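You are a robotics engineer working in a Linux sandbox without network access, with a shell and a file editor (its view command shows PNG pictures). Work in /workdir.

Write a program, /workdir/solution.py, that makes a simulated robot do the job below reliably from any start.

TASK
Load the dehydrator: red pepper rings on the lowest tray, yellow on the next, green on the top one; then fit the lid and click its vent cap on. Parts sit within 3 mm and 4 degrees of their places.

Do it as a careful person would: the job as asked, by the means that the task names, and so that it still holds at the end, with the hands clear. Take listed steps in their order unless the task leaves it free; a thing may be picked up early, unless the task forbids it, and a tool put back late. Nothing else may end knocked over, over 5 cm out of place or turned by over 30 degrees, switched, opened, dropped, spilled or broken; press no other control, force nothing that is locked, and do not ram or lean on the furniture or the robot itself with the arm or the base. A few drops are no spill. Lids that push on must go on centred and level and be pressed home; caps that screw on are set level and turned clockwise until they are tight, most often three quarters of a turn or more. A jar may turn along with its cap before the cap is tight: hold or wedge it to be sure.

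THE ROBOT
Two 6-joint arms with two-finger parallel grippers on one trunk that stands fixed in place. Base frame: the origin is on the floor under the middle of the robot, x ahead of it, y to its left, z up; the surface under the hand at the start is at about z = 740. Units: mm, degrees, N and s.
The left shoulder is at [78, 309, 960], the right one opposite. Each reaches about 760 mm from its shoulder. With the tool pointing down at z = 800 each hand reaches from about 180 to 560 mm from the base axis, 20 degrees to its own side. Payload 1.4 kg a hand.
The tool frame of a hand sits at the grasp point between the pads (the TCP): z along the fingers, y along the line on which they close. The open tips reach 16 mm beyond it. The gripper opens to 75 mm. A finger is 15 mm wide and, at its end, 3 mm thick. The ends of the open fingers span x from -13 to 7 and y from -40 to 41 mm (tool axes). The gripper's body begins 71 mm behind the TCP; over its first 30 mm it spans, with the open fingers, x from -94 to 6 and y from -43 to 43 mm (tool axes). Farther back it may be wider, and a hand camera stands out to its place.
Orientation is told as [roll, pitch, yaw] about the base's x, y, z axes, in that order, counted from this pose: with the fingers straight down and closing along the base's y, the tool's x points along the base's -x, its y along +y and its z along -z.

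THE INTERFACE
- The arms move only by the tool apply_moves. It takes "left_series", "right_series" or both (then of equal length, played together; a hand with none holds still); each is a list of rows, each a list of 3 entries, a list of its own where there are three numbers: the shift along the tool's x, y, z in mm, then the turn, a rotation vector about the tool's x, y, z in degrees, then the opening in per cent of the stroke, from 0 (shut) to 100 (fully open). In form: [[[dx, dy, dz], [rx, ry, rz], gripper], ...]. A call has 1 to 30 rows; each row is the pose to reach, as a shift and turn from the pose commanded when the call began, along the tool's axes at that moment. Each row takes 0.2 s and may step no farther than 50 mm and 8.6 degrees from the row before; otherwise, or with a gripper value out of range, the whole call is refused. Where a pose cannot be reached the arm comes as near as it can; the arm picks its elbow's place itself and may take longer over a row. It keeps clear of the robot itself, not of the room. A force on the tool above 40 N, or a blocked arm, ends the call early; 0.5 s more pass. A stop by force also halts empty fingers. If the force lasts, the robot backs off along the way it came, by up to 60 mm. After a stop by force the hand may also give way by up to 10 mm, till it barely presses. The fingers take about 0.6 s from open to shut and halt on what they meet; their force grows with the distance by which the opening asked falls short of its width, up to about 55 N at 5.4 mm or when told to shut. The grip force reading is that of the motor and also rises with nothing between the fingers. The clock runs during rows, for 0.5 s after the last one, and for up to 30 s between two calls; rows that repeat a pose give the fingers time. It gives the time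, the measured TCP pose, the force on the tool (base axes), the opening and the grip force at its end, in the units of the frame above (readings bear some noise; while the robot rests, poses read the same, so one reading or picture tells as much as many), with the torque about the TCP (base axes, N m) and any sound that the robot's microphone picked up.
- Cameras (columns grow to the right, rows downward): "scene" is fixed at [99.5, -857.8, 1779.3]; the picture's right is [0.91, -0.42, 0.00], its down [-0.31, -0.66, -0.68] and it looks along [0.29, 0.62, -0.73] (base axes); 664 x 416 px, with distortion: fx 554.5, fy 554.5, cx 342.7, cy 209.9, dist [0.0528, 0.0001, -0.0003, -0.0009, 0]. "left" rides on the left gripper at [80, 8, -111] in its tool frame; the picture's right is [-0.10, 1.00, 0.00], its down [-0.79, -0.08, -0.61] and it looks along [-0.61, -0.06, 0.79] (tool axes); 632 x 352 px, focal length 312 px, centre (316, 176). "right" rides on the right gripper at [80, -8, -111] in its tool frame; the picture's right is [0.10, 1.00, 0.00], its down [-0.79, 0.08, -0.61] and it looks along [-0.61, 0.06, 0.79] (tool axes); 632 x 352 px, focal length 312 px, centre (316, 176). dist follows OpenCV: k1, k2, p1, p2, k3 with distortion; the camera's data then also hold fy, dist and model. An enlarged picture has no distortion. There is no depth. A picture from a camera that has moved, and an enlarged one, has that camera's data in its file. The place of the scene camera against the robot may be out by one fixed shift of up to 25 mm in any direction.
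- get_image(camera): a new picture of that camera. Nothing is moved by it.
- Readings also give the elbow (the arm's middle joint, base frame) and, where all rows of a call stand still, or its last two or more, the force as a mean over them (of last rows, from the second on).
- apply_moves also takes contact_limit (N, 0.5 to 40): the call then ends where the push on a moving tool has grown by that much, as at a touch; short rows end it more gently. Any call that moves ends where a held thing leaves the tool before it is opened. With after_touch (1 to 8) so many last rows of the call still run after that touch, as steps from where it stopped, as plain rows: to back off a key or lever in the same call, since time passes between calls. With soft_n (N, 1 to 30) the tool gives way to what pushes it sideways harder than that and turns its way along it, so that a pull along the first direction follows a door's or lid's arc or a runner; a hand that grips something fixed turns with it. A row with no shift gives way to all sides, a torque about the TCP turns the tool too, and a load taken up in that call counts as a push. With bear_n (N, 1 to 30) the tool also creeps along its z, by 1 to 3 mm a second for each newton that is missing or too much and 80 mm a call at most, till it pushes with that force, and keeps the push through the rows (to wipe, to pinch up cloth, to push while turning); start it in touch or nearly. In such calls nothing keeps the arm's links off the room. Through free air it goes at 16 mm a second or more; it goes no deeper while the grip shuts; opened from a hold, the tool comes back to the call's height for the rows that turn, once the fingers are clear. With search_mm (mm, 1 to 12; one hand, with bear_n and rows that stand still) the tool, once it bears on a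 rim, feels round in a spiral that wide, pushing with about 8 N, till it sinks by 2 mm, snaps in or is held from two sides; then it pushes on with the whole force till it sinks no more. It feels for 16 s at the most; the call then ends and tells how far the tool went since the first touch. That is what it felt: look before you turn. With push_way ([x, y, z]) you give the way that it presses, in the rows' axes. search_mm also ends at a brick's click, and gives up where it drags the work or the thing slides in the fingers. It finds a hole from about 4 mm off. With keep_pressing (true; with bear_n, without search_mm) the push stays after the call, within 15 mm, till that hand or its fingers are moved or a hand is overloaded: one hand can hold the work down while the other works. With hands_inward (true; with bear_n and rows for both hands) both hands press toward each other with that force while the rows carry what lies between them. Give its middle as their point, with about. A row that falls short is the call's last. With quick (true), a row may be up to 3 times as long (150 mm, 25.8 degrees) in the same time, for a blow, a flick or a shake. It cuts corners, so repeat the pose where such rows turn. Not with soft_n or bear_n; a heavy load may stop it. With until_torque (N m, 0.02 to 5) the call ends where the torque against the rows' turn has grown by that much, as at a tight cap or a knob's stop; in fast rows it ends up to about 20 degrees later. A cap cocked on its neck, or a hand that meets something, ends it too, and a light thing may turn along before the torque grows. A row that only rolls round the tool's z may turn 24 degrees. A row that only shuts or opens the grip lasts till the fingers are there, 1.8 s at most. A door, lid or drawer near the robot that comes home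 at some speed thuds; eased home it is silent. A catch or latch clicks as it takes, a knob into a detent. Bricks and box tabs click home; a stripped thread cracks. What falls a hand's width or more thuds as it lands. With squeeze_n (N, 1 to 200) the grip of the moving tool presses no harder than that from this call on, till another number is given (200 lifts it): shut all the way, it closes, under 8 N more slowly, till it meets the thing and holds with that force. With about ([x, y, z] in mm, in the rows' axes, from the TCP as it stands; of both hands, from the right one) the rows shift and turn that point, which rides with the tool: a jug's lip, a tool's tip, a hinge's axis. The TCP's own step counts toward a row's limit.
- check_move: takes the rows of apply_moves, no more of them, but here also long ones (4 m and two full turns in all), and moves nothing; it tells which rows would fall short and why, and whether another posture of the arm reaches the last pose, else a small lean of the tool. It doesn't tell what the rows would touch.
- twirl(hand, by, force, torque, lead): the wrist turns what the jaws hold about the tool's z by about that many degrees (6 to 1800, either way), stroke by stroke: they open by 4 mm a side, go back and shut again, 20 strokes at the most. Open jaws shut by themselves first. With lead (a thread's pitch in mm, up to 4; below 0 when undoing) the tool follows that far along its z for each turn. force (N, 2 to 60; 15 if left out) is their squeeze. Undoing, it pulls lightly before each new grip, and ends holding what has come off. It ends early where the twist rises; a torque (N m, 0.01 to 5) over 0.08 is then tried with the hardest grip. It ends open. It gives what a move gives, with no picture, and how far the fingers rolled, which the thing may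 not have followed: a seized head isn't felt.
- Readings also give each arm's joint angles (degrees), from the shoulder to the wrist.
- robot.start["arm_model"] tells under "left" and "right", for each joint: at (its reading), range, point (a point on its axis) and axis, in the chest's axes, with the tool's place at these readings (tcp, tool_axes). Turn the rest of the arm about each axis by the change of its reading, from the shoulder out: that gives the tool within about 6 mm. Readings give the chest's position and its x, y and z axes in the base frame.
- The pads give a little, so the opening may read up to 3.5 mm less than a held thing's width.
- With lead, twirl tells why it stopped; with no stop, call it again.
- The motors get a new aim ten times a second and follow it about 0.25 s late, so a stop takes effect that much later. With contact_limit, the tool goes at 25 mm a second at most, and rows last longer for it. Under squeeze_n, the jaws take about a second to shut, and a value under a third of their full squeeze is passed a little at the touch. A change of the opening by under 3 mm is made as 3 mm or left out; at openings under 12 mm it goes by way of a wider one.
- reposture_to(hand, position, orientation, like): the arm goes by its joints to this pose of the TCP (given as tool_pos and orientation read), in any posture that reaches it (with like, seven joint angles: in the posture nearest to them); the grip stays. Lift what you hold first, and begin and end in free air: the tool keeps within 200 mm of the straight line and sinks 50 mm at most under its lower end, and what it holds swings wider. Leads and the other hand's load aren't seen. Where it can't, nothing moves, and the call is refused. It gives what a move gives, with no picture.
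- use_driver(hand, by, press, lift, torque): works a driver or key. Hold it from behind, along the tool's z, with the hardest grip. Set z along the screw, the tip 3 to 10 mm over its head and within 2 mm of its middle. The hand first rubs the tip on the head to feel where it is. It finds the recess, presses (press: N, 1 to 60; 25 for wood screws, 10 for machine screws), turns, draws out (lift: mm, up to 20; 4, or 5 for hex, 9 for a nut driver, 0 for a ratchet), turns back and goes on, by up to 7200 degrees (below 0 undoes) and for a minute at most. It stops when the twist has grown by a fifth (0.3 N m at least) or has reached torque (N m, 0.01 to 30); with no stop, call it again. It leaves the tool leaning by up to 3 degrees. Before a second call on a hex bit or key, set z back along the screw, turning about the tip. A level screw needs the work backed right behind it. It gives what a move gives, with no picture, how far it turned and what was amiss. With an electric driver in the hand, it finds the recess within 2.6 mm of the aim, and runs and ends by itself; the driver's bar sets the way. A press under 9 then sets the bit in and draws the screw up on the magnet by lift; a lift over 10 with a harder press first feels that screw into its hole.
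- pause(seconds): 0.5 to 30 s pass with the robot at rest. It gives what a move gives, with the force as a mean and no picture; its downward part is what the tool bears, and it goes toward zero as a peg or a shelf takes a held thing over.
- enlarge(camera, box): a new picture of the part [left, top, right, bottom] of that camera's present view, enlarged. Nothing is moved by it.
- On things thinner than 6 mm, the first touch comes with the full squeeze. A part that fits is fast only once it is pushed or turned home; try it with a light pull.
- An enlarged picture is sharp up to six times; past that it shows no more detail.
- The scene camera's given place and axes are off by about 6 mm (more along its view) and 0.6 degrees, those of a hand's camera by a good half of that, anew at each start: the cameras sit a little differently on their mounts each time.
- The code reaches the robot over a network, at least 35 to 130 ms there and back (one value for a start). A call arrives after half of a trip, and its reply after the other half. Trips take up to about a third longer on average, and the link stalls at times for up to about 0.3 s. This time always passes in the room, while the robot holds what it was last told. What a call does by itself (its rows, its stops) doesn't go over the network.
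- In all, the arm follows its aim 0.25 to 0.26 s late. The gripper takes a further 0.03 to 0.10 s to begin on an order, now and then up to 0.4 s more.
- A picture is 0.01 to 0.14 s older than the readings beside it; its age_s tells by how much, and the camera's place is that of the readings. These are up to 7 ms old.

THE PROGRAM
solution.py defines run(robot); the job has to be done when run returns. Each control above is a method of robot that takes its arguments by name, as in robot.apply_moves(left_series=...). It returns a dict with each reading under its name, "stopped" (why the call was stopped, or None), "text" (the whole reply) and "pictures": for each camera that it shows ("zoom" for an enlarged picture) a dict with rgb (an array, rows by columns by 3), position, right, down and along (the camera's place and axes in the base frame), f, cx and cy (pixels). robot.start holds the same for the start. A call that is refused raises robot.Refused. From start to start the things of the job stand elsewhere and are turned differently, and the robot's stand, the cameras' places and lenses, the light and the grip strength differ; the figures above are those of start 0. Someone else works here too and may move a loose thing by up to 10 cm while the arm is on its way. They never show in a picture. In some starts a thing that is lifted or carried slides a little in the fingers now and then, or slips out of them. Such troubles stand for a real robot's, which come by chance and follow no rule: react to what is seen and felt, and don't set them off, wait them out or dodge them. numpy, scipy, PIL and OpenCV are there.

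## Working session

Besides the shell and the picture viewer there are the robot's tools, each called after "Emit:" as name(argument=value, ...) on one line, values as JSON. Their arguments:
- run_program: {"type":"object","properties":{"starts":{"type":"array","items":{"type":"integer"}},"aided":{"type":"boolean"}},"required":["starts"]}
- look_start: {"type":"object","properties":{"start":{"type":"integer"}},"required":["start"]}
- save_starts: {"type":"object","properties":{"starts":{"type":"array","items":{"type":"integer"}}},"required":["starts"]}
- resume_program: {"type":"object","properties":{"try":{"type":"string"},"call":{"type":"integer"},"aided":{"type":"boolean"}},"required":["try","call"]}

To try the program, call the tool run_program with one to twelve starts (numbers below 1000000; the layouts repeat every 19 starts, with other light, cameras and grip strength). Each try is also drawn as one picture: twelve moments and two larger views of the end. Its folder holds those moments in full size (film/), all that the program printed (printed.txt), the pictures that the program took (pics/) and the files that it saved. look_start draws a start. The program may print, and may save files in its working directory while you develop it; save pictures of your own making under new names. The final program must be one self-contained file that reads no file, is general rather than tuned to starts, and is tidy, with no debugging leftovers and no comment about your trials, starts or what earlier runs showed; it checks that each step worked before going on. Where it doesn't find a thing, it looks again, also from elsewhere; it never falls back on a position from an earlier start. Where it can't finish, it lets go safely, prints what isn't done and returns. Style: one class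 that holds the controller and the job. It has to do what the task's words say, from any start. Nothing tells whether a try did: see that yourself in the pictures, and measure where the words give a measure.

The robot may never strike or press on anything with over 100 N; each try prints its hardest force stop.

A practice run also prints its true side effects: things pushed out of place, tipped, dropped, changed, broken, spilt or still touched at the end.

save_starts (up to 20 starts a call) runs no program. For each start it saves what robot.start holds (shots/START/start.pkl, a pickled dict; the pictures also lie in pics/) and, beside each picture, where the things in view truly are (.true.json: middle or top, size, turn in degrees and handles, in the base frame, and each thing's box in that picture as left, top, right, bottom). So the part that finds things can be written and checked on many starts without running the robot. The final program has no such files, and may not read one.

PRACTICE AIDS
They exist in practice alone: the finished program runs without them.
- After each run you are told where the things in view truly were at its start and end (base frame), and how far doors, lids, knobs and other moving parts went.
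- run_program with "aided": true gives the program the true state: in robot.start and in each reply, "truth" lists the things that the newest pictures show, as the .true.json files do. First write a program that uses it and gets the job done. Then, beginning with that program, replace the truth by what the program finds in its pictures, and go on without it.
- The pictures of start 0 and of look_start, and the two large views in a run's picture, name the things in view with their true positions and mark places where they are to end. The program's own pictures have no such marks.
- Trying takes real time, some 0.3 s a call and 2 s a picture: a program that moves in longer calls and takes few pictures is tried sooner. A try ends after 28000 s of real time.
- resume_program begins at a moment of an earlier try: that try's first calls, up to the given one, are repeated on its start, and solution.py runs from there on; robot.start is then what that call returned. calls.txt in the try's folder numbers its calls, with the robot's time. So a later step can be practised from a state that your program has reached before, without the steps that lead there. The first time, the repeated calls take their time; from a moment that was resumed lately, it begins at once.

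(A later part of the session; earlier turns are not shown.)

```bash
cd /workdir && cat src/i_hand.py src/d_move.py
```

```text
    # ---------------------------------------------------------------- taking and putting

    def has_hold(self, arm):
        return abs(arm.opening - WIDTH[arm.held.kind]) < 9

    def carried(self, arm):
        pos, rot = self.pose(arm)
        return Record(kind=arm.held.kind, pos=pos + rot @ arm.held.pos, rot=rot @ arm.held.rot)

    def hold(self, arm, thing):
        pos, rot = self.pose(arm)
        arm.held = Record(kind=thing.kind, pos=(thing.pos - pos) @ rot, rot=rot.T @ thing.rot)

    @staticmethod
    def is_edge_on(view, thing):
        """Whether the camera is too low to tell the thing's place."""
        return (view.pos - thing.pos) @ thing.rot[:, 2] <= LEAST_EYE_HEIGHT

    def refit_held(self, arm, view):
        """Measures how the thing sits in the fingers, in which it may have slid or swung; tells whether it is there."""
        if not self.has_hold(arm):
            return False
        thing, small = self.carried(arm), RADIUS[arm.held.kind] < 50
        if self.is_edge_on(view, thing):
            return True
        turns = np.arange(-15, 16, 5) * DEG if small else (0.0,)
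        there = self.refit(view, thing, 6, (5, 6 * DEG), turns)
        if not there or thing.match < 0.58:
            slides = np.array(list(itertools.product(np.arange(-10, 11, 1.5), [0], np.arange(-3, 12, 1.5), range(-36, 37, 6 if small else 2))))
            slid, swings = self.carried(arm), np.outer(slides[:, 3] * DEG, view.tool[:, 1])
            open_to_view = self.matrix(swings) @ slid.rot[:, 2] @ (view.pos - slid.pos) > LEAST_EYE_HEIGHT
            slid = self.best_pose(view, slid, slides[open_to_view, :3] @ view.tool.T, swings[open_to_view])
            if self.refit(view, slid, 3, (5, 6 * DEG), turns) and not (there and slid.match < thing.match + 0.08):
                thing, there = slid, True
        if there:
            self.hold(arm, thing)
        return there

    def sight(self, arm, thing):
        """Corrects the pose of a loose thing under the hand; tells whether it is there."""
        view = self.look(arm)
        if self.is_edge_on(view, thing) or self.refit(view, thing):
            return True
        for found in self.discover(view, thing.pos - HEIGHT[thing.kind] * UP, 35, [thing.kind])[:1]:
            thing.pos = found.pos
        return self.refit(view, thing, 12, (8, 6 * DEG), np.arange(-8, 9, 8) * DEG)

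    def give_up(self, arm, pos, rot):
        """Backs off from a tool pose that did not work, so that another one is chosen next."""
        arm.failures.append((pos, rot))
        self.rise(arm)

    def take(self, arm, thing, grip):
        """Grips a thing and lifts it; tells whether the hand has it."""
        def above(height):
            return thing.pos + thing.rot @ grip.pos + height * UP, thing.rot @ grip.rot

        rule = GRIPS[thing.kind]
        self.use(arm)
        arm.grip = rule.opening
        self.hover(arm, *above(0))
        for height in (15, 0):
            if not (self.sight(arm, thing) and self.arrive(arm, *above(height))):
                self.give_up(arm, *above(0))
                return False
        self.settle(arm, *above(0), (0.4, 0.4, 0.7, 15, 15, 15), tries=4)
        self.set_grip(arm, 0, squeeze_n=rule.squeeze)
        self.hold(arm, thing)
        if not self.has_hold(arm):
            arm.failures.append(above(0))
        self.forget(thing)
        self.rise(arm)
        if self.refit_held(arm, self.look(arm)):
            return True
        self.set_aside(arm)
        return False

    def tool_for(self, arm, target, height):
        """The tool pose that holds the thing so high over the target."""
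        rot = target.rot @ arm.held.rot.T
        return target.pos + height * UP - rot @ arm.held.pos, rot

    def let_go(self, arm):
        """Opens the fingers, less far if they would jam in a tray, and draws them off upward; the thing is loose again."""
        thing, arm.held = self.carried(arm), None
        thing.placed, thing.range = False, 0.0
        self.set_grip(arm, arm.opening + 12)
        if arm.opening < arm.grip - 0.8:
            self.set_grip(arm, arm.opening - 4)
        self.things.append(thing)
        self.rise(arm)
        return thing

    def carry_to(self, arm, target):
        """Brings the held thing over the target; tells whether it is still held."""
        self.hover(arm, *self.tool_for(arm, target, 0))
        return self.refit_held(arm, self.look(arm))

    def set_down(self, arm, spot):
        """Sets the held thing on a spot of the table; tells whether it got there."""
        spot = self.handiest(arm, spot)
        if spot is None:
            return False
        self.carry_to(arm, spot)
        if self.has_hold(arm):
            self.move_to(arm, *self.tool_for(arm, spot, 8))
            self.move_to(arm, *self.tool_for(arm, spot, -2), learning=0)
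        if self.has_hold(arm):
            self.let_go(arm)
        return arm.held is None

    def set_aside(self, arm):
        """Empties the hand: sets down what it holds on a free spot, or looks for what it has lost."""
        kind, here = arm.held.kind, self.pose(arm)[0]
        for spot in self.free_spots(kind, here):
            if not self.has_hold(arm) or self.set_down(arm, spot):
                break
        if arm.held and self.has_hold(arm):
            raise Trouble(f'there is no room to set down the {kind}')
        if arm.held:
            print(f'The {arm.name} hand missed or lost a {NAMES[kind]}; looking for it.')
            arm.held, here = None, np.r_[self.pose(arm)[0][:2], BOARD_Z]
            self.set_grip(arm, STROKE)
            view = self.look_at(arm, here, 360)
            if view:
                self.note(view, here, 250)
                self.note_top(view, COLOURS if kind in COLOURS else [kind])

    def guide(self, arm, target, height):
        """Brings a ring or the cap to that height over its place by pictures of both; tells whether it got there."""
        weights = (1.5, 1.5, 0.4, 40, 40, 30) if target.kind == 'cap' else (1.3, 1.3, 0.5, 8, 8, 55)
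        for more in (9, 0, 0, 0, 0):
            shift = self.refit_stack(self.look(arm))
            if shift is None or not self.refit_held(arm, self.look(arm, self.carried(arm).pos, 34)):
                return False
            target.pos = target.pos + shift
            pose = self.tool_for(arm, target, height + more)
            if self.clearance(arm, pose[0][None], pose[1][None], self.hand_balls(arm, arm.opening + 4))[0] < -1.5:
                return False
            if self.pose(arm)[0][2] > pose[0][2] + 5:
                self.move_to(arm, *pose)
            elif not self.settle(arm, *pose, weights, arm.held.pos, 3) and not more:
                break
        return self.has_hold(arm)

    def click_on(self, arm, target):
        """Slides the cap over the lid's tube and presses it down, harder each time, till it is heard to snap."""
        self.snapped = False
        for _ in range(4):
            if not self.guide(arm, target, ENGAGE['cap'] + 4):
                return False
            self.ease(arm, target, 5)
            if not self.refit_held(arm, self.look(arm, self.carried(arm).pos, 34)):
                return False
            if self.carried(arm).pos[2] - target.pos[2] < ENGAGE['cap'] - 3.5:
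                self.ease(arm, target, 0)
                for force in PRESS_FORCES:
                    if not self.snapped:
                        self.read(self.robot.apply_moves(**{arm.name + '_series': [[[0, 0, 0], [0, 0, 0], 0]] * 10},
                                                         bear_n=force, push_way=(-UP @ self.pose(arm)[1]).tolist()))
                self.relax(arm)
            if self.snapped:
                return True
            self.ease(arm, target, ENGAGE['cap'] + 12)
        return False

    def seat(self, arm, target):
        """Lowers a tray or the lid till its foot drops into the rim, trying the likeliest places in turn.

        Where it stays on the rim, it leans toward the right place."""
        places = np.array([(x, y, 0) for x in np.arange(-8, 8.1, 0.5) for y in np.arange(-8, 8.1, 0.5)])
        odds = -0.5 * (places ** 2).sum(1) / 2.2 ** 2
        for _ in range(12):
            there = Record(pos=target.pos + places[odds.argmax()], rot=target.rot)
            pose = self.tool_for(arm, there, ENGAGE[target.kind] + 3.5)
            self.move_to(arm, *pose)
            self.settle(arm, *pose, (1.5, 1.5, 0.4, 70, 70, 20), arm.held.pos)
            tried = self.carried(arm).pos - target.pos
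            self.ease(arm, target, -2)
            if not self.refit_held(arm, self.look(arm)):
                return False
            thing = self.carried(arm)
            if self.is_seated(thing, target):
                return True
            odds += np.tanh((places - tried)[:, :2] @ thing.rot[:2, 2] / (2 * DEG)) - 3 * np.exp(-(self.gap(places, tried) / 1.6) ** 2)
            self.ease(arm, target, ENGAGE[target.kind] + 4)
        return False

    def nudge(self, arm, shift):
        """Shifts the top of the stack within its play: the fingers shut on it about the place where it should be."""
        top = self.stack[-1]
        offsets, rots = self.grips(top.kind)
        offsets, rots = offsets @ top.rot.T + shift + (GRIPS[top.kind].depth - NUDGE_DEPTH) * UP, top.rot @ rots
        askew = abs(np.cross(rots[..., 1], shift / np.linalg.norm(shift))[..., 2])
        cost = self.pose_costs(arm, top.pos + offsets - 6 * UP, rots, GRIPS[top.kind].opening, []) + 12 * askew
        best = np.unravel_index(cost.argmin(), cost.shape)
        if cost[best] == np.inf:
            return
        offset, rot, arm.grip = offsets[best], rots[best], GRIPS[top.kind].opening
        self.hover(arm, top.pos + offset, rot)
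        for height in (12, 0, 0, 0, 0):
            if self.refit_stack(self.look(arm)) is None:
                break
            goal = top.pos + offset + height * UP
            if self.pose(arm)[0][2] > goal[2] + 6:
                self.move_to(arm, goal, rot)
            elif not self.settle(arm, goal, rot, (1.8, 1.8, 0.45, 10, 10, 10), tries=3) and not height:
                self.set_grip(arm, 0, squeeze_n=RING_GRIP.squeeze)
                self.set_grip(arm, GRIPS[top.kind].opening)
                break
        self.rise(arm)

    @staticmethod
    def pulls(kind, path):
        """The places of the tool in a drag. A ring rears up if the fingers sink while they pull it, so they rake it along."""
        press, steps = DRAGS[kind][2] * UP, np.diff(path, axis=0)
        if kind in COLOURS:
            rakes = np.stack([path[:-1] - press, path[1:] + 0.6 * steps + RAKE_RISE * UP], 1)
            return [*rakes.reshape(-1, 3), path[-1] + RAKE_RISE * UP]
        return np.array([*path, path[-1] + 0.7 * steps[-1], path[-1] + 0.2 * steps[-1]]) - press

    def drag(self, thing, plan):
        """Draws a thing over the table with the tips of the shut fingers, and looks where it has got to."""
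        arm = plan.arm
        self.use(arm)
        arm.grip = 0.0
        self.hover(arm, thing.pos + plan.start, plan.rot)
        for height in (26, 4):
            if not ((plan.blind or self.sight(arm, thing)) and self.arrive(arm, thing.pos + plan.start + height * UP, plan.rot)):
                self.give_up(arm, thing.pos + plan.start, plan.rot)
                return
        self.settle(arm, thing.pos + plan.start + 4 * UP, plan.rot, (0.25, 0.25, 0.3, 5, 5, 5), tries=3)
        for point in self.pulls(thing.kind, thing.pos + plan.start + plan.path):
            self.move_to(arm, point, plan.rot, learning=0)
        thing.pos = thing.pos + plan.path[-1]
        self.rise(arm)
        arm.grip = STROKE
        self.inspect(arm, thing)

    # ---------------------------------------------------------------- moving the soft arms

    def read(self, reply):
        for arm in self.arms:
            if arm.name + '_tool_pos' in reply:
                rot = Rotation.from_euler('xyz', reply[arm.name + '_orientation'], degrees=True).as_matrix() @ DOWN
                arm.q = self.inverse(arm, reply[arm.name + '_tool_pos'] + arm.shift, rot)
                arm.opening = reply[arm.name + '_opening']
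        self.snapped |= 'heard: snap' in reply.get('text', '')

    @staticmethod
    def stretch(q):
        """How far the arm reaches out, as a share of its usual reach."""
        return (SHOULDER_OUT + UPPER_ARM * np.sin(q[1]) + FOREARM * np.sin(q[1] + q[2])) / 400

    def bias(self, errors, q):
        """By how much the joints truly stand off their readings."""
        return errors[:6] + (0, errors[12] * (self.stretch(q) - 1), 0, errors[13] * np.sin(q[1:4].sum()), errors[14] * np.sin(q[4]), 0)

    def angles(self, arm):
        return arm.q + self.bias(arm.errors, arm.q) - BACKLASH * arm.slack

    def pose(self, arm):
        return self.forward(arm, self.angles(arm))

    @staticmethod
    def reachable(arm, q):
        """Whether true joint angles leave the commands room to lead them."""
        reading, room = q - arm.errors[:6], np.array([2, 3, 7, 3, 2, 3]) * DEG
        return ((reading > JOINT_LOW + room) & (reading < JOINT_HIGH - room)).all(-1)

    def relax(self, arm):
        """Makes the present place the commanded one, which is unknown after a call that ended early."""
        pos, rot = self.forward(arm, arm.q)
        arm.command = arm.q
        orientation = Rotation.from_matrix(rot @ DOWN).as_euler('xyz', degrees=True)
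        self.read(self.robot.reposture_to(hand=arm.name, position=(pos - arm.shift).tolist(), orientation=orientation.tolist()))

    def send(self, arm, commands, **options):
        """Plays commanded joint angles as rows; tells whether all of them ran."""
        commands = np.clip(commands, JOINT_LOW, JOINT_HIGH)
        while len(commands):
            (pos, rot), (to_pos, to_rot) = self.forward(arm, arm.command), self.forward(arm, commands[:30])
            turns = self.vector(rot.T @ to_rot) / DEG
            count = np.cumprod(np.linalg.norm(turns, axis=1) < 90).sum()
            rows = [[shift.tolist(), turn.tolist(), 100 * arm.grip / STROKE]
                    for shift, turn in zip((to_pos - pos) @ rot, turns[:count])]
            reply = self.robot.apply_moves(**{arm.name + '_series': rows}, **options)
            self.read(reply)
            arm.command, commands = commands[count - 1], commands[count:]
            if reply['stopped'] or 'as far as the arm can' in reply['text']:
                self.relax(arm)
                return False
        return True

    def rows_between(self, arm, start, end, pace=1.0):
        """Steps that are short enough for rows, and for the shoulder, which lets the hand dip if it has to lift fast."""
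        start, end = np.clip([start, end], JOINT_LOW, JOINT_HIGH)
        pos, rot = self.forward(arm, np.linspace(start, end, 9))
        longest = np.linalg.norm(np.diff(pos, axis=0), axis=1).max()
        widest = np.linalg.norm(self.vector(np.swapaxes(rot[:-1], 1, 2) @ rot[1:]), axis=1).max()
        count = int(np.ceil(max(8 * longest / 45, 8 * widest / (7 * DEG), (start - end)[1] / (3 * DEG), 1e-3) / pace))
        return list(np.linspace(start, end, count + 1)[1:])

    def load(self, q):
        """Factors on the friction bands: the shoulder's grows as the arm reaches out."""
        return np.array([1, self.stretch(q), 1, 1, 1, 1])

    def follow(self, arm, path, pace=1.0, learning=0.4):
        """Moves through true joint angles and tells whether the arm got through.

        Each command leads its joint by what friction holds it back. The last bit is crept, so that the
        joints' play ends on a known side, and then the commands return to the middle of the friction band."""
        reading, command, slack, commands = arm.q, arm.command, arm.slack, []
        for goal in path:
            goal = goal - self.bias(arm.errors, goal - arm.errors[:6])
            change = goal - (reading - BACKLASH * slack)
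            way = np.sign(change) * (abs(change) > 0.04 * DEG)
            trail = np.select([way > 0, way < 0], arm.band, arm.band.mean(0))
            start, start_slack, slack = reading, slack, np.where(way != 0, way, slack)
            reading = np.where(way != 0, goal + BACKLASH * way, reading)
            taut, end = start - 0.8 * trail * self.load(start), reading - trail * self.load(reading)
            straight = (end - taut) * CREEP / max(abs(end - taut).max(), CREEP)
            short = end - (straight if pace < 0.5 else np.clip(end - taut, -CREEP, CREEP))
            commands += self.rows_between(arm, command, taut) + self.rows_between(arm, taut, short, pace)
            command = short
        parked = reading - arm.band.mean(0) * self.load(reading)
        done = self.send(arm, commands + [*np.linspace(short, end, 4), end, end] + self.rows_between(arm, end, parked))
        arm.slack = np.clip(start_slack + (arm.q - start) / BACKLASH, -1, 1)
        if done and reading[2] > 22 * DEG:
            change = learning * np.clip(arm.q - reading, -0.7 * DEG, 0.7 * DEG) / self.load(reading) * [way > 0, way < 0]
            arm.band = np.clip(arm.band + change, FRICTION_BAND - 0.8 * DEG, FRICTION_BAND + 0.8 * DEG)
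        return done

    def settle(self, arm, pos, rot, weights, about=0 * UP, tries=5):
        """Corrects the tool's pose, by those joints that promise most, till its miss is under 1.

        The miss is the shift of the tool's point `about` and the turn, times the six weights.
        Returns the number of moves that this took."""
        for moves_made in range(tries):
            q = self.angles(arm)
            at, axes = self.forward(arm, q + np.vstack([np.zeros(6), 1e-4 * np.eye(6)]))
            misses = np.c_[pos - at + (rot - axes) @ about, self.vector(rot @ np.swapaxes(axes, 1, 2))] * weights
            miss, moves = misses[0], (misses[0] - misses[1:]).T / 1e-4
            least, best = miss @ miss, None
            if least < 1:
                return moves_made
            for chosen in itertools.product((0, 1), repeat=6):
                part = moves * chosen
                step = np.linalg.solve(part.T @ part + 100 * np.eye(6), part.T @ miss)
                expected = ((miss - part @ step) ** 2).sum() + ((part * JERK) ** 2).sum()
                if expected < least and abs(step).max() > 0.04 * DEG:
                    least, best = expected, step
            if best is None or not self.follow(arm, [q + best], pace=0.3, learning=0.7):
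                return moves_made
        return tries

    def reach(self, arm, pos, rot):
        """Joint angles for a tool pose; the fingers lean outward a little if the elbow or the wrist needs it."""
        leans = np.outer(np.arange(0, 10, 0.5) * DEG, np.cross(pos - arm.axis, UP) / self.gap(pos, arm.axis))
        q = self.inverse(arm, pos, self.matrix(leans) @ rot, LEAST_BEND - DEG)
        q = q[np.argmax(np.r_[(q[:-1, 2] > LEAST_BEND - DEG / 2) & (q[:-1, 3] - arm.errors[3] < JOINT_HIGH[3] - 2 * DEG), True])]
        return np.clip(q, JOINT_LOW + arm.errors[:6], JOINT_HIGH + arm.errors[:6])

    def move_to(self, arm, pos, rot, pace=0.15, learning=0.4):
        return self.follow(arm, [self.reach(arm, pos, rot)], pace, learning)

    def arrive(self, arm, pos, rot):
        """Moves to a pose and tells whether the hand got there, rather than being held up by something."""
        for _ in range(2):
            if not self.move_to(arm, pos, rot):
                break
            if np.linalg.norm(self.pose(arm)[0] - pos) < 12:
                return True
        return False

    def rise(self, arm, height=HOVER, **options):
        pos, rot = self.pose(arm)
        return self.move_to(arm, pos + height * UP, rot, **options)

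    def ease(self, arm, target, height):
        """Moves the held thing straight up or down to that height over the target, so slowly that the joints keep in step."""
        self.rise(arm, (target.pos - self.carried(arm).pos)[2] + height, pace=0.06, learning=0)

    def set_grip(self, arm, opening, **options):
        arm.grip = float(np.clip(opening, 0, STROKE))
        self.send(arm, [arm.command] * 3, **options)
```

```bash
cd /workdir && cat src/e_0plan.py src/f_track.py src/g_grip.py
```

```text
    # ---------------------------------------------------------------- keeping clear

    @staticmethod
    def hand_balls(arm, opening):
        """Balls (x, y, z, radius) in the tool's frame that cover the hand, with room for its errors."""
        balls = [(88, arm.axis[1] / 38, -124, 21), (60, 0, -120, 21), (30, 0, -110, 22), (-44, 0, -130, 40), (-44, 0, -180, 45), (-44, 0, -235, 45)]
        balls += itertools.product(np.linspace(-98, 0, 6), np.linspace(-40, 40, 5), [-78], [17])
        for z in (16, 11, 5, -2, -10, -20, -32, -44, -56):
            back, thick = (np.interp(-z, (-16, 10, 35, 68), sizes) for sizes in ((-6, -22, -48, -94), (3, 6, 15, 25)))
            widths = np.outer((-1, 1), (opening / 2, opening / 2 + thick)).ravel()
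            balls += itertools.product(np.linspace(back, 6, 2 + int((6 - back) / 12)), widths, [z], [(16 - z) / 14])
        return np.array(balls, float)

    @staticmethod
    def held_balls(held):
        angle = np.linspace(0, 2 * np.pi, 36, endpoint=False)
        edge = np.c_[np.cos(angle), np.sin(angle), 0 * angle] * RADIUS[held.kind] - HEIGHT[held.kind] * UP
        return np.c_[held.pos + edge @ held.rot.T, 0 * angle]

    def clearance(self, arm, pos, rot, balls, skip=()):
        """For each tool pose, the least distance of the balls and the wrist from the table, the robot's body and the things."""
        q = self.inverse(arm, pos, rot)
        outward = (self.turn(2, q[:, 0]) @ self.turn(1, q[:, 1:4].sum(1)))[:, None, :, 0]
        motor = (pos - rot @ WRIST_TO_TCP)[:, None] + WRIST_MOTOR[:, :1] * outward
        points, radii = np.hstack([pos[:, None] + balls[:, :3] @ np.swapaxes(rot, 1, 2), motor]), np.r_[balls[:, 3], WRIST_MOTOR[:, 1]]
        least = np.minimum(points[..., 2] - TABLE_Z, np.maximum(points[..., 0] - PLATFORM_X, points[..., 2] - PLATFORM_Z) - 10)
        least = np.minimum(least, self.gap(abs(points), self.left.axis) - SHOULDER_RADIUS)
        low, high = points.min((0, 1)) - 80, points.max((0, 1)) + 80
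        for thing in self.things:
            if any(thing is other for other in skip) or self.gap(np.clip(thing.pos, low, high), thing.pos) > RADIUS[thing.kind]:
                continue
            local = (points - thing.pos) @ thing.rot
            radius = np.hypot(local[..., 0], local[..., 1])
            for inner, outer, top in SOLIDS.get(thing.kind, [(0, RADIUS[thing.kind], 0)]):
                outer += STACK_ROOM * (outer > 50 and any(thing is part for part in self.stack[1:]))
                aside, above = np.maximum(inner - radius, radius - outer), local[..., 2] - top
                least = np.minimum(least, np.where((aside > 0) & (above > 0), np.hypot(aside, above), np.maximum(aside, above)))
        if self.board is not None:
            edges = self.board - np.roll(self.board, 1, axis=0)
            outward = edges[:, ::-1] * (1, -1) / np.linalg.norm(edges, axis=1, keepdims=True)
            aside = (points[..., :2] @ outward.T - (self.board * outward).sum(1)).max(-1)
            least = np.minimum(least, np.where(radii > 10, np.maximum(aside, points[..., 2] - BOARD_Z), np.inf))
        if self.stack:
            least = np.minimum(least, self.card_distance(points))
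        return (least - radii).min(1)

    def card_distance(self, points):
        """The instruction card leans back behind the base."""
        before = 0.92 * (self.card_foot - points[..., 0]) + 0.39 * (points[..., 2] - TABLE_Z)
        return np.maximum(before, abs(points[..., 1] - self.base.pos[1]) - CARD_HALF_WIDTH)

    def hidden(self, arm, pos, rot, point):
        """For each tool pose, whether the stack stands between the hand's camera and a point beside it."""
        if not self.stack or self.gap(point, self.base.pos) < RADIUS['base']:
            return np.zeros(pos.shape[:-1], bool)
        line = np.linspace(point, pos + rot @ arm.camera.mount, 30)
        return ((self.gap(line, self.base.pos) < RADIUS['base'] + 8) & (line[..., 2] < self.stack[-1].pos[2] + 8)).any(0)

    def travel(self, arm, goal):
        """Goes to true joint angles over everything on the way, no higher than it must."""
        start, balls = self.angles(arm), self.hand_balls(arm, max(arm.grip, arm.opening))
        if arm.held:
            balls = np.vstack([balls, self.held_balls(arm.held)])
        pos, rot = self.forward(arm, np.array([start, goal]))
        first, last = np.minimum(self.clearance(arm, pos, rot, balls) - 4, TRAVEL_ROOM)
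        wanted, least, path = np.interp(range(40), (0, 7, 32, 39), (first, TRAVEL_ROOM, TRAVEL_ROOM, last)), np.inf, []
        for height in np.arange(pos[:, 2].min(), 1060, 15):
            lifted = [q if at[2] >= height else self.reach(arm, np.r_[at[:2], height], axes) for q, at, axes in zip((start, goal), pos, rot)]
            lack = np.maximum(wanted - self.clearance(arm, *self.forward(arm, np.linspace(*lifted, 40)), balls), 0)
            if lack.max() + lack.mean() < least - 1:
                least, path = lack.max() + lack.mean(), [q for q, end in zip(lifted, (start, goal)) if abs(q - end).max() > 0.3 * DEG]
            if least < 1:
                break
        return self.follow(arm, path + [goal], pace=0.7 if arm.held else 1.0)

    def hover(self, arm, pos, rot):
        return self.travel(arm, self.reach(arm, pos + HOVER * UP, rot))

    def viewpoint(self, arm, target, distance, turn=0, tilt=0, side=0):
        """Safe joint angles for a picture of the target, as near as may be to the view asked for (in degrees)."""
        more, farther, around = np.array(list(itertools.product(
            np.arange(-32, 52, 4), (0, -40, 40, -80, 80, 140, 200), (0, -30, 30, -60, 60, -90, 90)))).T
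        rot = self.tool_axes(self.heading(target - arm.axis) + (turn + around) * DEG, (tilt + more) * DEG) @ self.turn(0, side * DEG)
        sight = arm.camera.axes @ (0, -0.233, 0.972)
        pos = target - np.einsum('nij,nj->ni', rot, arm.camera.mount + np.outer(distance + farther, sight))
        q = self.inverse(arm, pos, rot)
        cost = abs(more) + abs(farther) / 8 + 60 * (around != 0) + abs(around) / 3 + 200 * self.hidden(arm, pos, rot, target)
        good = self.reachable(arm, q) & (pos[:, 2] > 860) & (pos[:, 0] > 185) & (self.gap(pos, arm.axis) > 150)
        if good.any():
            good[good] = self.clearance(arm, pos[good], rot[good], self.hand_balls(arm, STROKE)) > 35
        return q[np.argmin(np.where(good, cost, np.inf))] if good.any() else None

    def park(self, arm):
        side = np.sign(arm.axis[1])
        self.travel(arm, self.inverse(arm, arm.axis + (260, 150 * side, 960), self.tool_axes(0.5 * side, 0.0)))

    def use(self, arm):
        """Gets the other arm out of the way if it isn't."""
        other = self.right if arm is self.left else self.left
        if abs(self.pose(other)[0][1]) < 400:
            self.park(other)

    def look_at(self, arm, target, distance, *angles, rest=False):
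        q = self.viewpoint(arm, target, distance, *angles)
        if q is None:
            return None
        self.use(arm)
        self.travel(arm, q)
        if rest:
            self.read(self.robot.pause(seconds=1))
        return self.look(arm)

    # ---------------------------------------------------------------- keeping track of things

    def inside_board(self, point):
        """How far inside the cutting board's outline the point is (below 0: outside)."""
        return -1e3 if self.board is None else cv2.pointPolygonTest(self.board, (float(point[0]), float(point[1])), True)

    def inside_table(self, point):
        return min(*(point[:2] - self.table[0]), *(self.table[1] - point[:2]))

    def floor(self, point):
        return BOARD_Z if self.inside_board(point) > 0 else TABLE_Z

    def floor_map(self, views, images, centre, half):
        """A plan of what the images show on a level, each place taken from the nearest views."""
        total = count = 0
        for view, image in zip(views, images):
            plan, seen, cells = self.plan_view(self.hiding(view, self.stack), image, centre, half, 4)
            weight = seen * (400 / np.linalg.norm(cells - view.pos, axis=2)) ** 6
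            total, count = total + weight * plan, count + weight
        return total / (count + 1e-6), cells

    def map_table(self, views):
        """Finds the board, which is the largest patch of light wood, the table's edges and the card's foot."""
        tints = [self.tints(view.rgb) for view in views]
        light, cells = self.floor_map(views, [tint.board * (1 - tint.pepper) for tint in tints], np.array([450, 0, BOARD_Z]), 450)
        _, patches, sizes, _ = cv2.connectedComponentsWithStats(cv2.morphologyEx((light > 0.5).astype('u1'), cv2.MORPH_OPEN, np.ones((5, 5))))
        if len(sizes) > 1 and sizes[1:, 4].max() > 1000:
            self.board = cv2.boxPoints(cv2.minAreaRect(cells[patches == 1 + sizes[1:, 4].argmax(), :2].astype('f4')))
        grey, cells = self.floor_map(views, [tint.grey - 0.45 for tint in tints], np.r_[self.base.pos[:2], TABLE_Z], 700)
        xs, ys, wood = cells[0, :, 0], cells[:, 0, 1], grey < 0
        self.table = np.array([line[share > 0.35 * share.max()][[0, -1]] for line, share in ((xs, wood.mean(0)), (ys, wood.mean(1)))]).T
        covered = ((grey > 0)[abs(ys - self.base.pos[1]) < 112].mean(0) > 0.6) & (xs > self.base.pos[0] + RADIUS['base'] + 10)
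        self.card_foot = xs[covered.argmax()] - 5

    def hiding(self, view, things):
        """A copy of the view in which what these things cover counts as not in sight."""
        free, circle = view.free.copy(), self.turn(2, np.arange(0, 360, 12) * DEG)[:, :, 0]
        for thing in things:
            edges = np.vstack([(RADIUS[thing.kind] + 1) * circle - depth * UP for depth in (0, HEIGHT[thing.kind])])
            corners = np.clip(self.project(view, thing.pos + edges @ thing.rot.T), -9999, 9999)
            cv2.fillConvexPoly(free, cv2.convexHull(corners.astype('i4')), 0)
        return Record(**{**vars(view), 'free': free})

    def loose(self, *kinds):
        return [thing for thing in self.things if thing.kind in kinds and not thing.placed]

    def forget(self, thing):
        self.things = [other for other in self.things if other is not thing]

    def note(self, view, centre, half, kinds=LOOSE, nearest_wins=False):
        """Brings the list of loose things up to date with a picture; returns those that it shows."""
        shown = []
        for found in self.discover(self.hiding(view, self.stack), np.r_[centre[:2], (TABLE_Z + BOARD_Z) / 2], half, kinds):
            found.placed, found.range = False, np.linalg.norm(found.pos - view.pos) ** 2 / (view.pos - found.pos)[2] / found.shown
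            alike = COLOURS if found.kind in COLOURS else ('tray', 'lid') if found.kind != 'cap' else ('cap',)
            known = min(self.loose(*alike), key=lambda thing: self.gap(thing.pos, found.pos), default=None)
            if known is None or self.gap(known.pos, found.pos) > 1.4 * RADIUS[found.kind]:
                known = found
                self.things.append(found)
            elif found.kind == 'lid' != known.kind or nearest_wins and found.range > known.range:
                continue
            vars(known).update(vars(found))
            shown.append(known)
        return shown

    def nearer_arm(self, point):
        return self.left if point[1] > 100 else self.right

    def survey(self):
        """Looks over the whole table for the board and the loose things."""
        views = [self.look_at(self.nearer_arm(patch), patch, 360) for patch in PATCHES[::-1]]
        self.map_table([view for view in views if view])
        for view, patch in zip(views, PATCHES[::-1]):
            if view:
                self.note(view, patch, 250, nearest_wins=True)
        for kind in LOOSE:
            self.search(kind, COUNT[kind])

    def search(self, kind, count):
        """Looks from ever new sides, first at the stack and near it, till so many loose things of the kind are known."""
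        for turn in (35, -35) if len(self.stack) > 1 else ():
            if len(self.loose(kind)) < count:
                self.note_top(self.overview(300, turn), COLOURS if kind in COLOURS else [kind])
        for turn, patch in itertools.product((30, -30, 5), sorted(PATCHES, key=lambda patch: self.gap(patch, self.base.pos))):
            view = len(self.loose(kind)) < count and self.look_at(self.nearer_arm(patch), patch, 330, turn)
            if view:
                self.note(view, patch, 250)
        return len(self.loose(kind)) >= count

    def inspect(self, arm, thing):
        """Looks closely at a loose thing and its neighbours; forgets it if it is seen to be no longer there."""
        missed = False
        for turn, distance in ((0, 150), (25, 260)):
            view = self.look_at(arm, thing.pos, distance + 2 * RADIUS[thing.kind], turn)
            if view and (self.refit(view, thing) if self.is_on_top(thing) else
                         any(thing is other for other in self.note(view, thing.pos, 140))):
                return True
            missed |= bool(view)
        if missed:
            self.forget(thing)
        return not missed

    # ---------------------------------------------------------------- choosing grips

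    def grips(self, kind):
        """Tool poses in a thing's own frame, by heading and tilt."""
        heading, tilt = np.meshgrid(np.arange(0, 2 * np.pi - 0.01, GRIPS[kind].step), TILTS, indexing='ij')
        back = -9 * np.sin(tilt)
        height = -GRIPS[kind].depth + 16 * np.cos(tilt) + 6 * abs(np.sin(tilt))
        return np.stack([back * np.cos(heading), back * np.sin(heading), height], -1), self.tool_axes(heading, tilt)

    def pose_costs(self, arm, pos, rot, opening, skip, least_room=1.5):
        """How awkward tool poses are, for the arm and among the things; infinite where they are impossible."""
        q = self.inverse(arm, pos, rot)
        cost = (0.015 * abs(q[..., 5]) + 0.03 * abs(q[..., 4]) + 0.1 * np.maximum(40 * DEG - q[..., 2], 0)) / DEG
        cost += (np.arccos(np.clip(-rot[..., 2, 2], -1, 1)) / (25 * DEG)) ** 2
        for at, axes in arm.failures:
            cost += 4 * (self.gap(pos, at) < 30) * ((rot * axes).sum((-1, -2)) > 1 + 2 * np.cos(25 * DEG))
        good = self.reachable(arm, q) & (q[..., 2] > LEAST_BEND) & self.reachable(arm, self.inverse(arm, pos + 15 * UP, rot))
        if good.any():
            room = self.clearance(arm, pos[good] + 4 * UP, rot[good], self.hand_balls(arm, opening), skip)
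            cost[good] += np.where(room > least_room, 0.6 * np.maximum(7 - room, 0), np.inf)
        return np.where(good, cost, np.inf)

    def grip_costs(self, arm, thing, at=None):
        """The cost of each grip for taking the thing, or for setting it down at a pose."""
        (pos, rot), pose, small = self.grips(thing.kind), at or thing, RADIUS[thing.kind] < 50
        pos, rot = pose.pos + pos @ pose.rot.T, pose.rot @ rot
        cost = self.pose_costs(arm, pos, rot, WIDTH[thing.kind] + 10 if at else GRIPS[thing.kind].opening, [thing] if at or small else [])
        if thing.kind in COLOURS:
            cost += np.resize([0, 1.2, 1.6, 1.2, 1.6, 1.2], len(cost))[:, None]
        return np.where(small & self.hidden(arm, pos + 15 * UP, rot, pose.pos), np.inf, cost)

    def best_grip(self, arm, thing, target=None):
        """The cheapest grip that also lets the hand set the thing down at the target, as (cost, pos, rot)."""
        cost = self.grip_costs(arm, thing)
        if target:
            alike = round(SYMMETRY[thing.kind] / GRIPS[thing.kind].step)
            placing = self.grip_costs(arm, thing, target) + np.maximum(abs(TILTS) - GRIPS[thing.kind].most_tilt, 0) / DEG
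            cost += np.resize(placing.reshape(-1, alike, len(TILTS)).min(0), cost.shape)
        best = np.unravel_index(cost.argmin(), cost.shape)
        pos, rot = self.grips(thing.kind)
        return Record(cost=cost[best], pos=pos[best], rot=rot[best])

    def handiest(self, arm, target):
        """The target, turned as the held thing's shape allows and the arm likes best; None if it is out of reach."""
        turned = target.rot @ self.turn(2, np.arange(0, 2 * np.pi - 0.01, SYMMETRY[target.kind]))
        rot = turned @ arm.held.rot.T
        cost = self.pose_costs(arm, target.pos - rot @ arm.held.pos, rot, arm.opening + 4, [], -2.0)
        return Record(kind=target.kind, pos=target.pos, rot=turned[cost.argmin()]) if cost.min() < np.inf else None

    def free_spots(self, kind, near, ignore=None):
        """Flat and clear places on the table that the left arm reaches well, the best first."""
        radius, spots = RADIUS[kind], []
        others = [other for other in self.things if other is not ignore]
        for spot in np.array(list(itertools.product(range(260, 540, 15), range(-210, 720, 15))), float):
            room = min(self.gap(spot, other.pos) - RADIUS[other.kind] - radius - 50 * (other is self.base) for other in others)
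            inside, reach = self.inside_board(spot), self.gap(spot, self.left.axis)
            flat = not -radius - 28 < inside < 22 + radius / 5 and self.inside_table(spot) > 40 + radius / 3
            if room > 12 and flat and 300 < reach < 560 and spot[0] > PLATFORM_X + 45 + radius:
                cost = abs(reach - 430) / 60 + self.gap(spot, near) / 200 + max(40 - room, 0) / 10 + max(330 - spot[0], 0) / 30
                spots.append((cost, np.r_[spot, self.floor(spot) + HEIGHT[kind]]))
        return [Record(kind=kind, pos=spot, rot=self.turn(2, self.heading(spot - self.left.axis)))
                for _, spot in sorted(spots, key=lambda spot: spot[0])]

    def cost_there(self, arm, thing, there):
        """The cost of taking the thing if it lay at another pose."""
        things, self.things = self.things, [there if other is thing else other for other in self.things]
        cost, self.things = self.best_grip(arm, there).cost, things
        return cost

    def plan_relay(self, arm, thing):
        """A grip, and a spot on the table from which the left arm takes the thing with ease."""
        taking, (pos, rot), tried, plans = self.grip_costs(arm, thing), self.grips(thing.kind), [], []
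        for there in self.free_spots(thing.kind, thing.pos, thing) if taking.min() < np.inf else ():
            if self.gap(there.pos, arm.axis) > 620 or any(self.gap(there.pos, other) < 40 for other in tried):
                continue
            tried.append(there.pos)
            cost = taking + self.grip_costs(arm, thing, there).min(0)
            best = np.unravel_index(cost.argmin(), cost.shape)
            total = cost[best] + self.cost_there(self.left, thing, there)
            if total < np.inf:
                plans.append(Record(arm=arm, cost=total, pos=pos[best], rot=rot[best], target=there))
            if len(tried) > 25 or len(plans) > 3:
                break
        return min(plans, key=lambda plan: plan.cost, default=None)

    def slide(self, thing, way, length):
        """The points of a slide that bends round the base; None if the thing would meet another, the board's edge or the card."""
        along, radius = np.linspace(0, length, 1 + length // 20), RADIUS[thing.kind]
        points = thing.pos + np.outer(along, way)
        least = np.minimum(self.gap(thing.pos, self.base.pos) + along / 4, RADIUS['base'] + radius + 20)
        points += (points - self.base.pos) * (1, 1, 0) * np.maximum(least / self.gap(points, self.base.pos) - 1, 0)[:, None]
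        rooms = [self.gap(points, other.pos) - RADIUS[other.kind] for other in self.things if other is not thing and not other.placed]
        rooms += [self.card_foot - points[:, 0], np.array([self.inside_table(point) - 50 + radius for point in points])]
        if self.floor(thing.pos) == TABLE_Z:
            rooms.append(np.array([-self.inside_board(point) for point in points]))
        clear = all(room.min() > min(room[0] - 2, radius + 8) for room in rooms)
        return points if clear and self.gap(points[1:], points[:-1]).max() < 30 else None

    def strokes(self, thing):
        """Slides that make the thing easier to take, or at least bring it nearer, as (cost, points), the best first."""
        strokes = []
        for way, length in itertools.product(self.turn(2, np.arange(60, 301, 20) * DEG)[:, :, 0], (50, 80, 120, 160)):
            points = self.slide(thing, way, length)
            if points is not None:
                there = Record(kind=thing.kind, pos=points[-1], rot=thing.rot)
                gain = self.gap(thing.pos, self.left.axis) - self.gap(there.pos, self.left.axis)
                cost = min(*(self.cost_there(arm, thing, there) for arm in self.arms), 25 - gain / 10 if gain > 20 else np.inf)
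                strokes.append((cost + length / 40, points))
        return sorted(strokes, key=lambda stroke: stroke[0])

    def plan_drag(self, arm, thing):
        """A stroke of the shut fingers' tips that draws the thing to where a hand can take it."""
        out, depth, _ = DRAGS[thing.kind]
        toward, tilt, roll = np.array(list(itertools.product(range(-90, 91, 9), range(5, 56, 5), range(-110, 111, 11)))).T * DEG
        rot = self.tool_axes(self.heading(thing.pos - arm.axis) + toward, tilt) @ self.turn(2, toward - roll)
        tip = FINGERTIP[2] * rot[..., 2] - np.outer(FINGERTIP[0] * abs(rot[:, 2, 0]) - depth, UP)
        blind, best = self.hidden(arm, thing.pos - tip + 20 * UP, rot, thing.pos), Record(cost=np.inf)
        first = 0 if out else self.pose_costs(arm, thing.pos - tip + 4 * UP, rot, 0.0, [thing], 3.0)
        for after, points in self.strokes(thing) if np.isfinite(first).any() else ():
            way = (points[-1] - points[0]) / self.gap(points[-1], points[0])
            cost = after + first / 2 + 4 * blind + 4 * np.maximum(-rot[..., 2] @ way, 0)
            stations = [(points[-1] + 15 * way, [thing]), (points[len(points) // 2], [thing])] + [(points[0], [])] * bool(out)
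            for point, skip in stations:
                hopeful = cost < best.cost
                cost[hopeful] += self.pose_costs(arm, point + out * way - tip[hopeful] + 4 * UP, rot[hopeful], 0.0, skip, 3.0) / 2
            if cost.min() < best.cost:
                index = cost.argmin()
                best = Record(arm=arm, cost=cost[index], start=out * way - tip[index], rot=rot[index], path=points - points[0], blind=blind[index])
        return best if best.cost < np.inf else None
```

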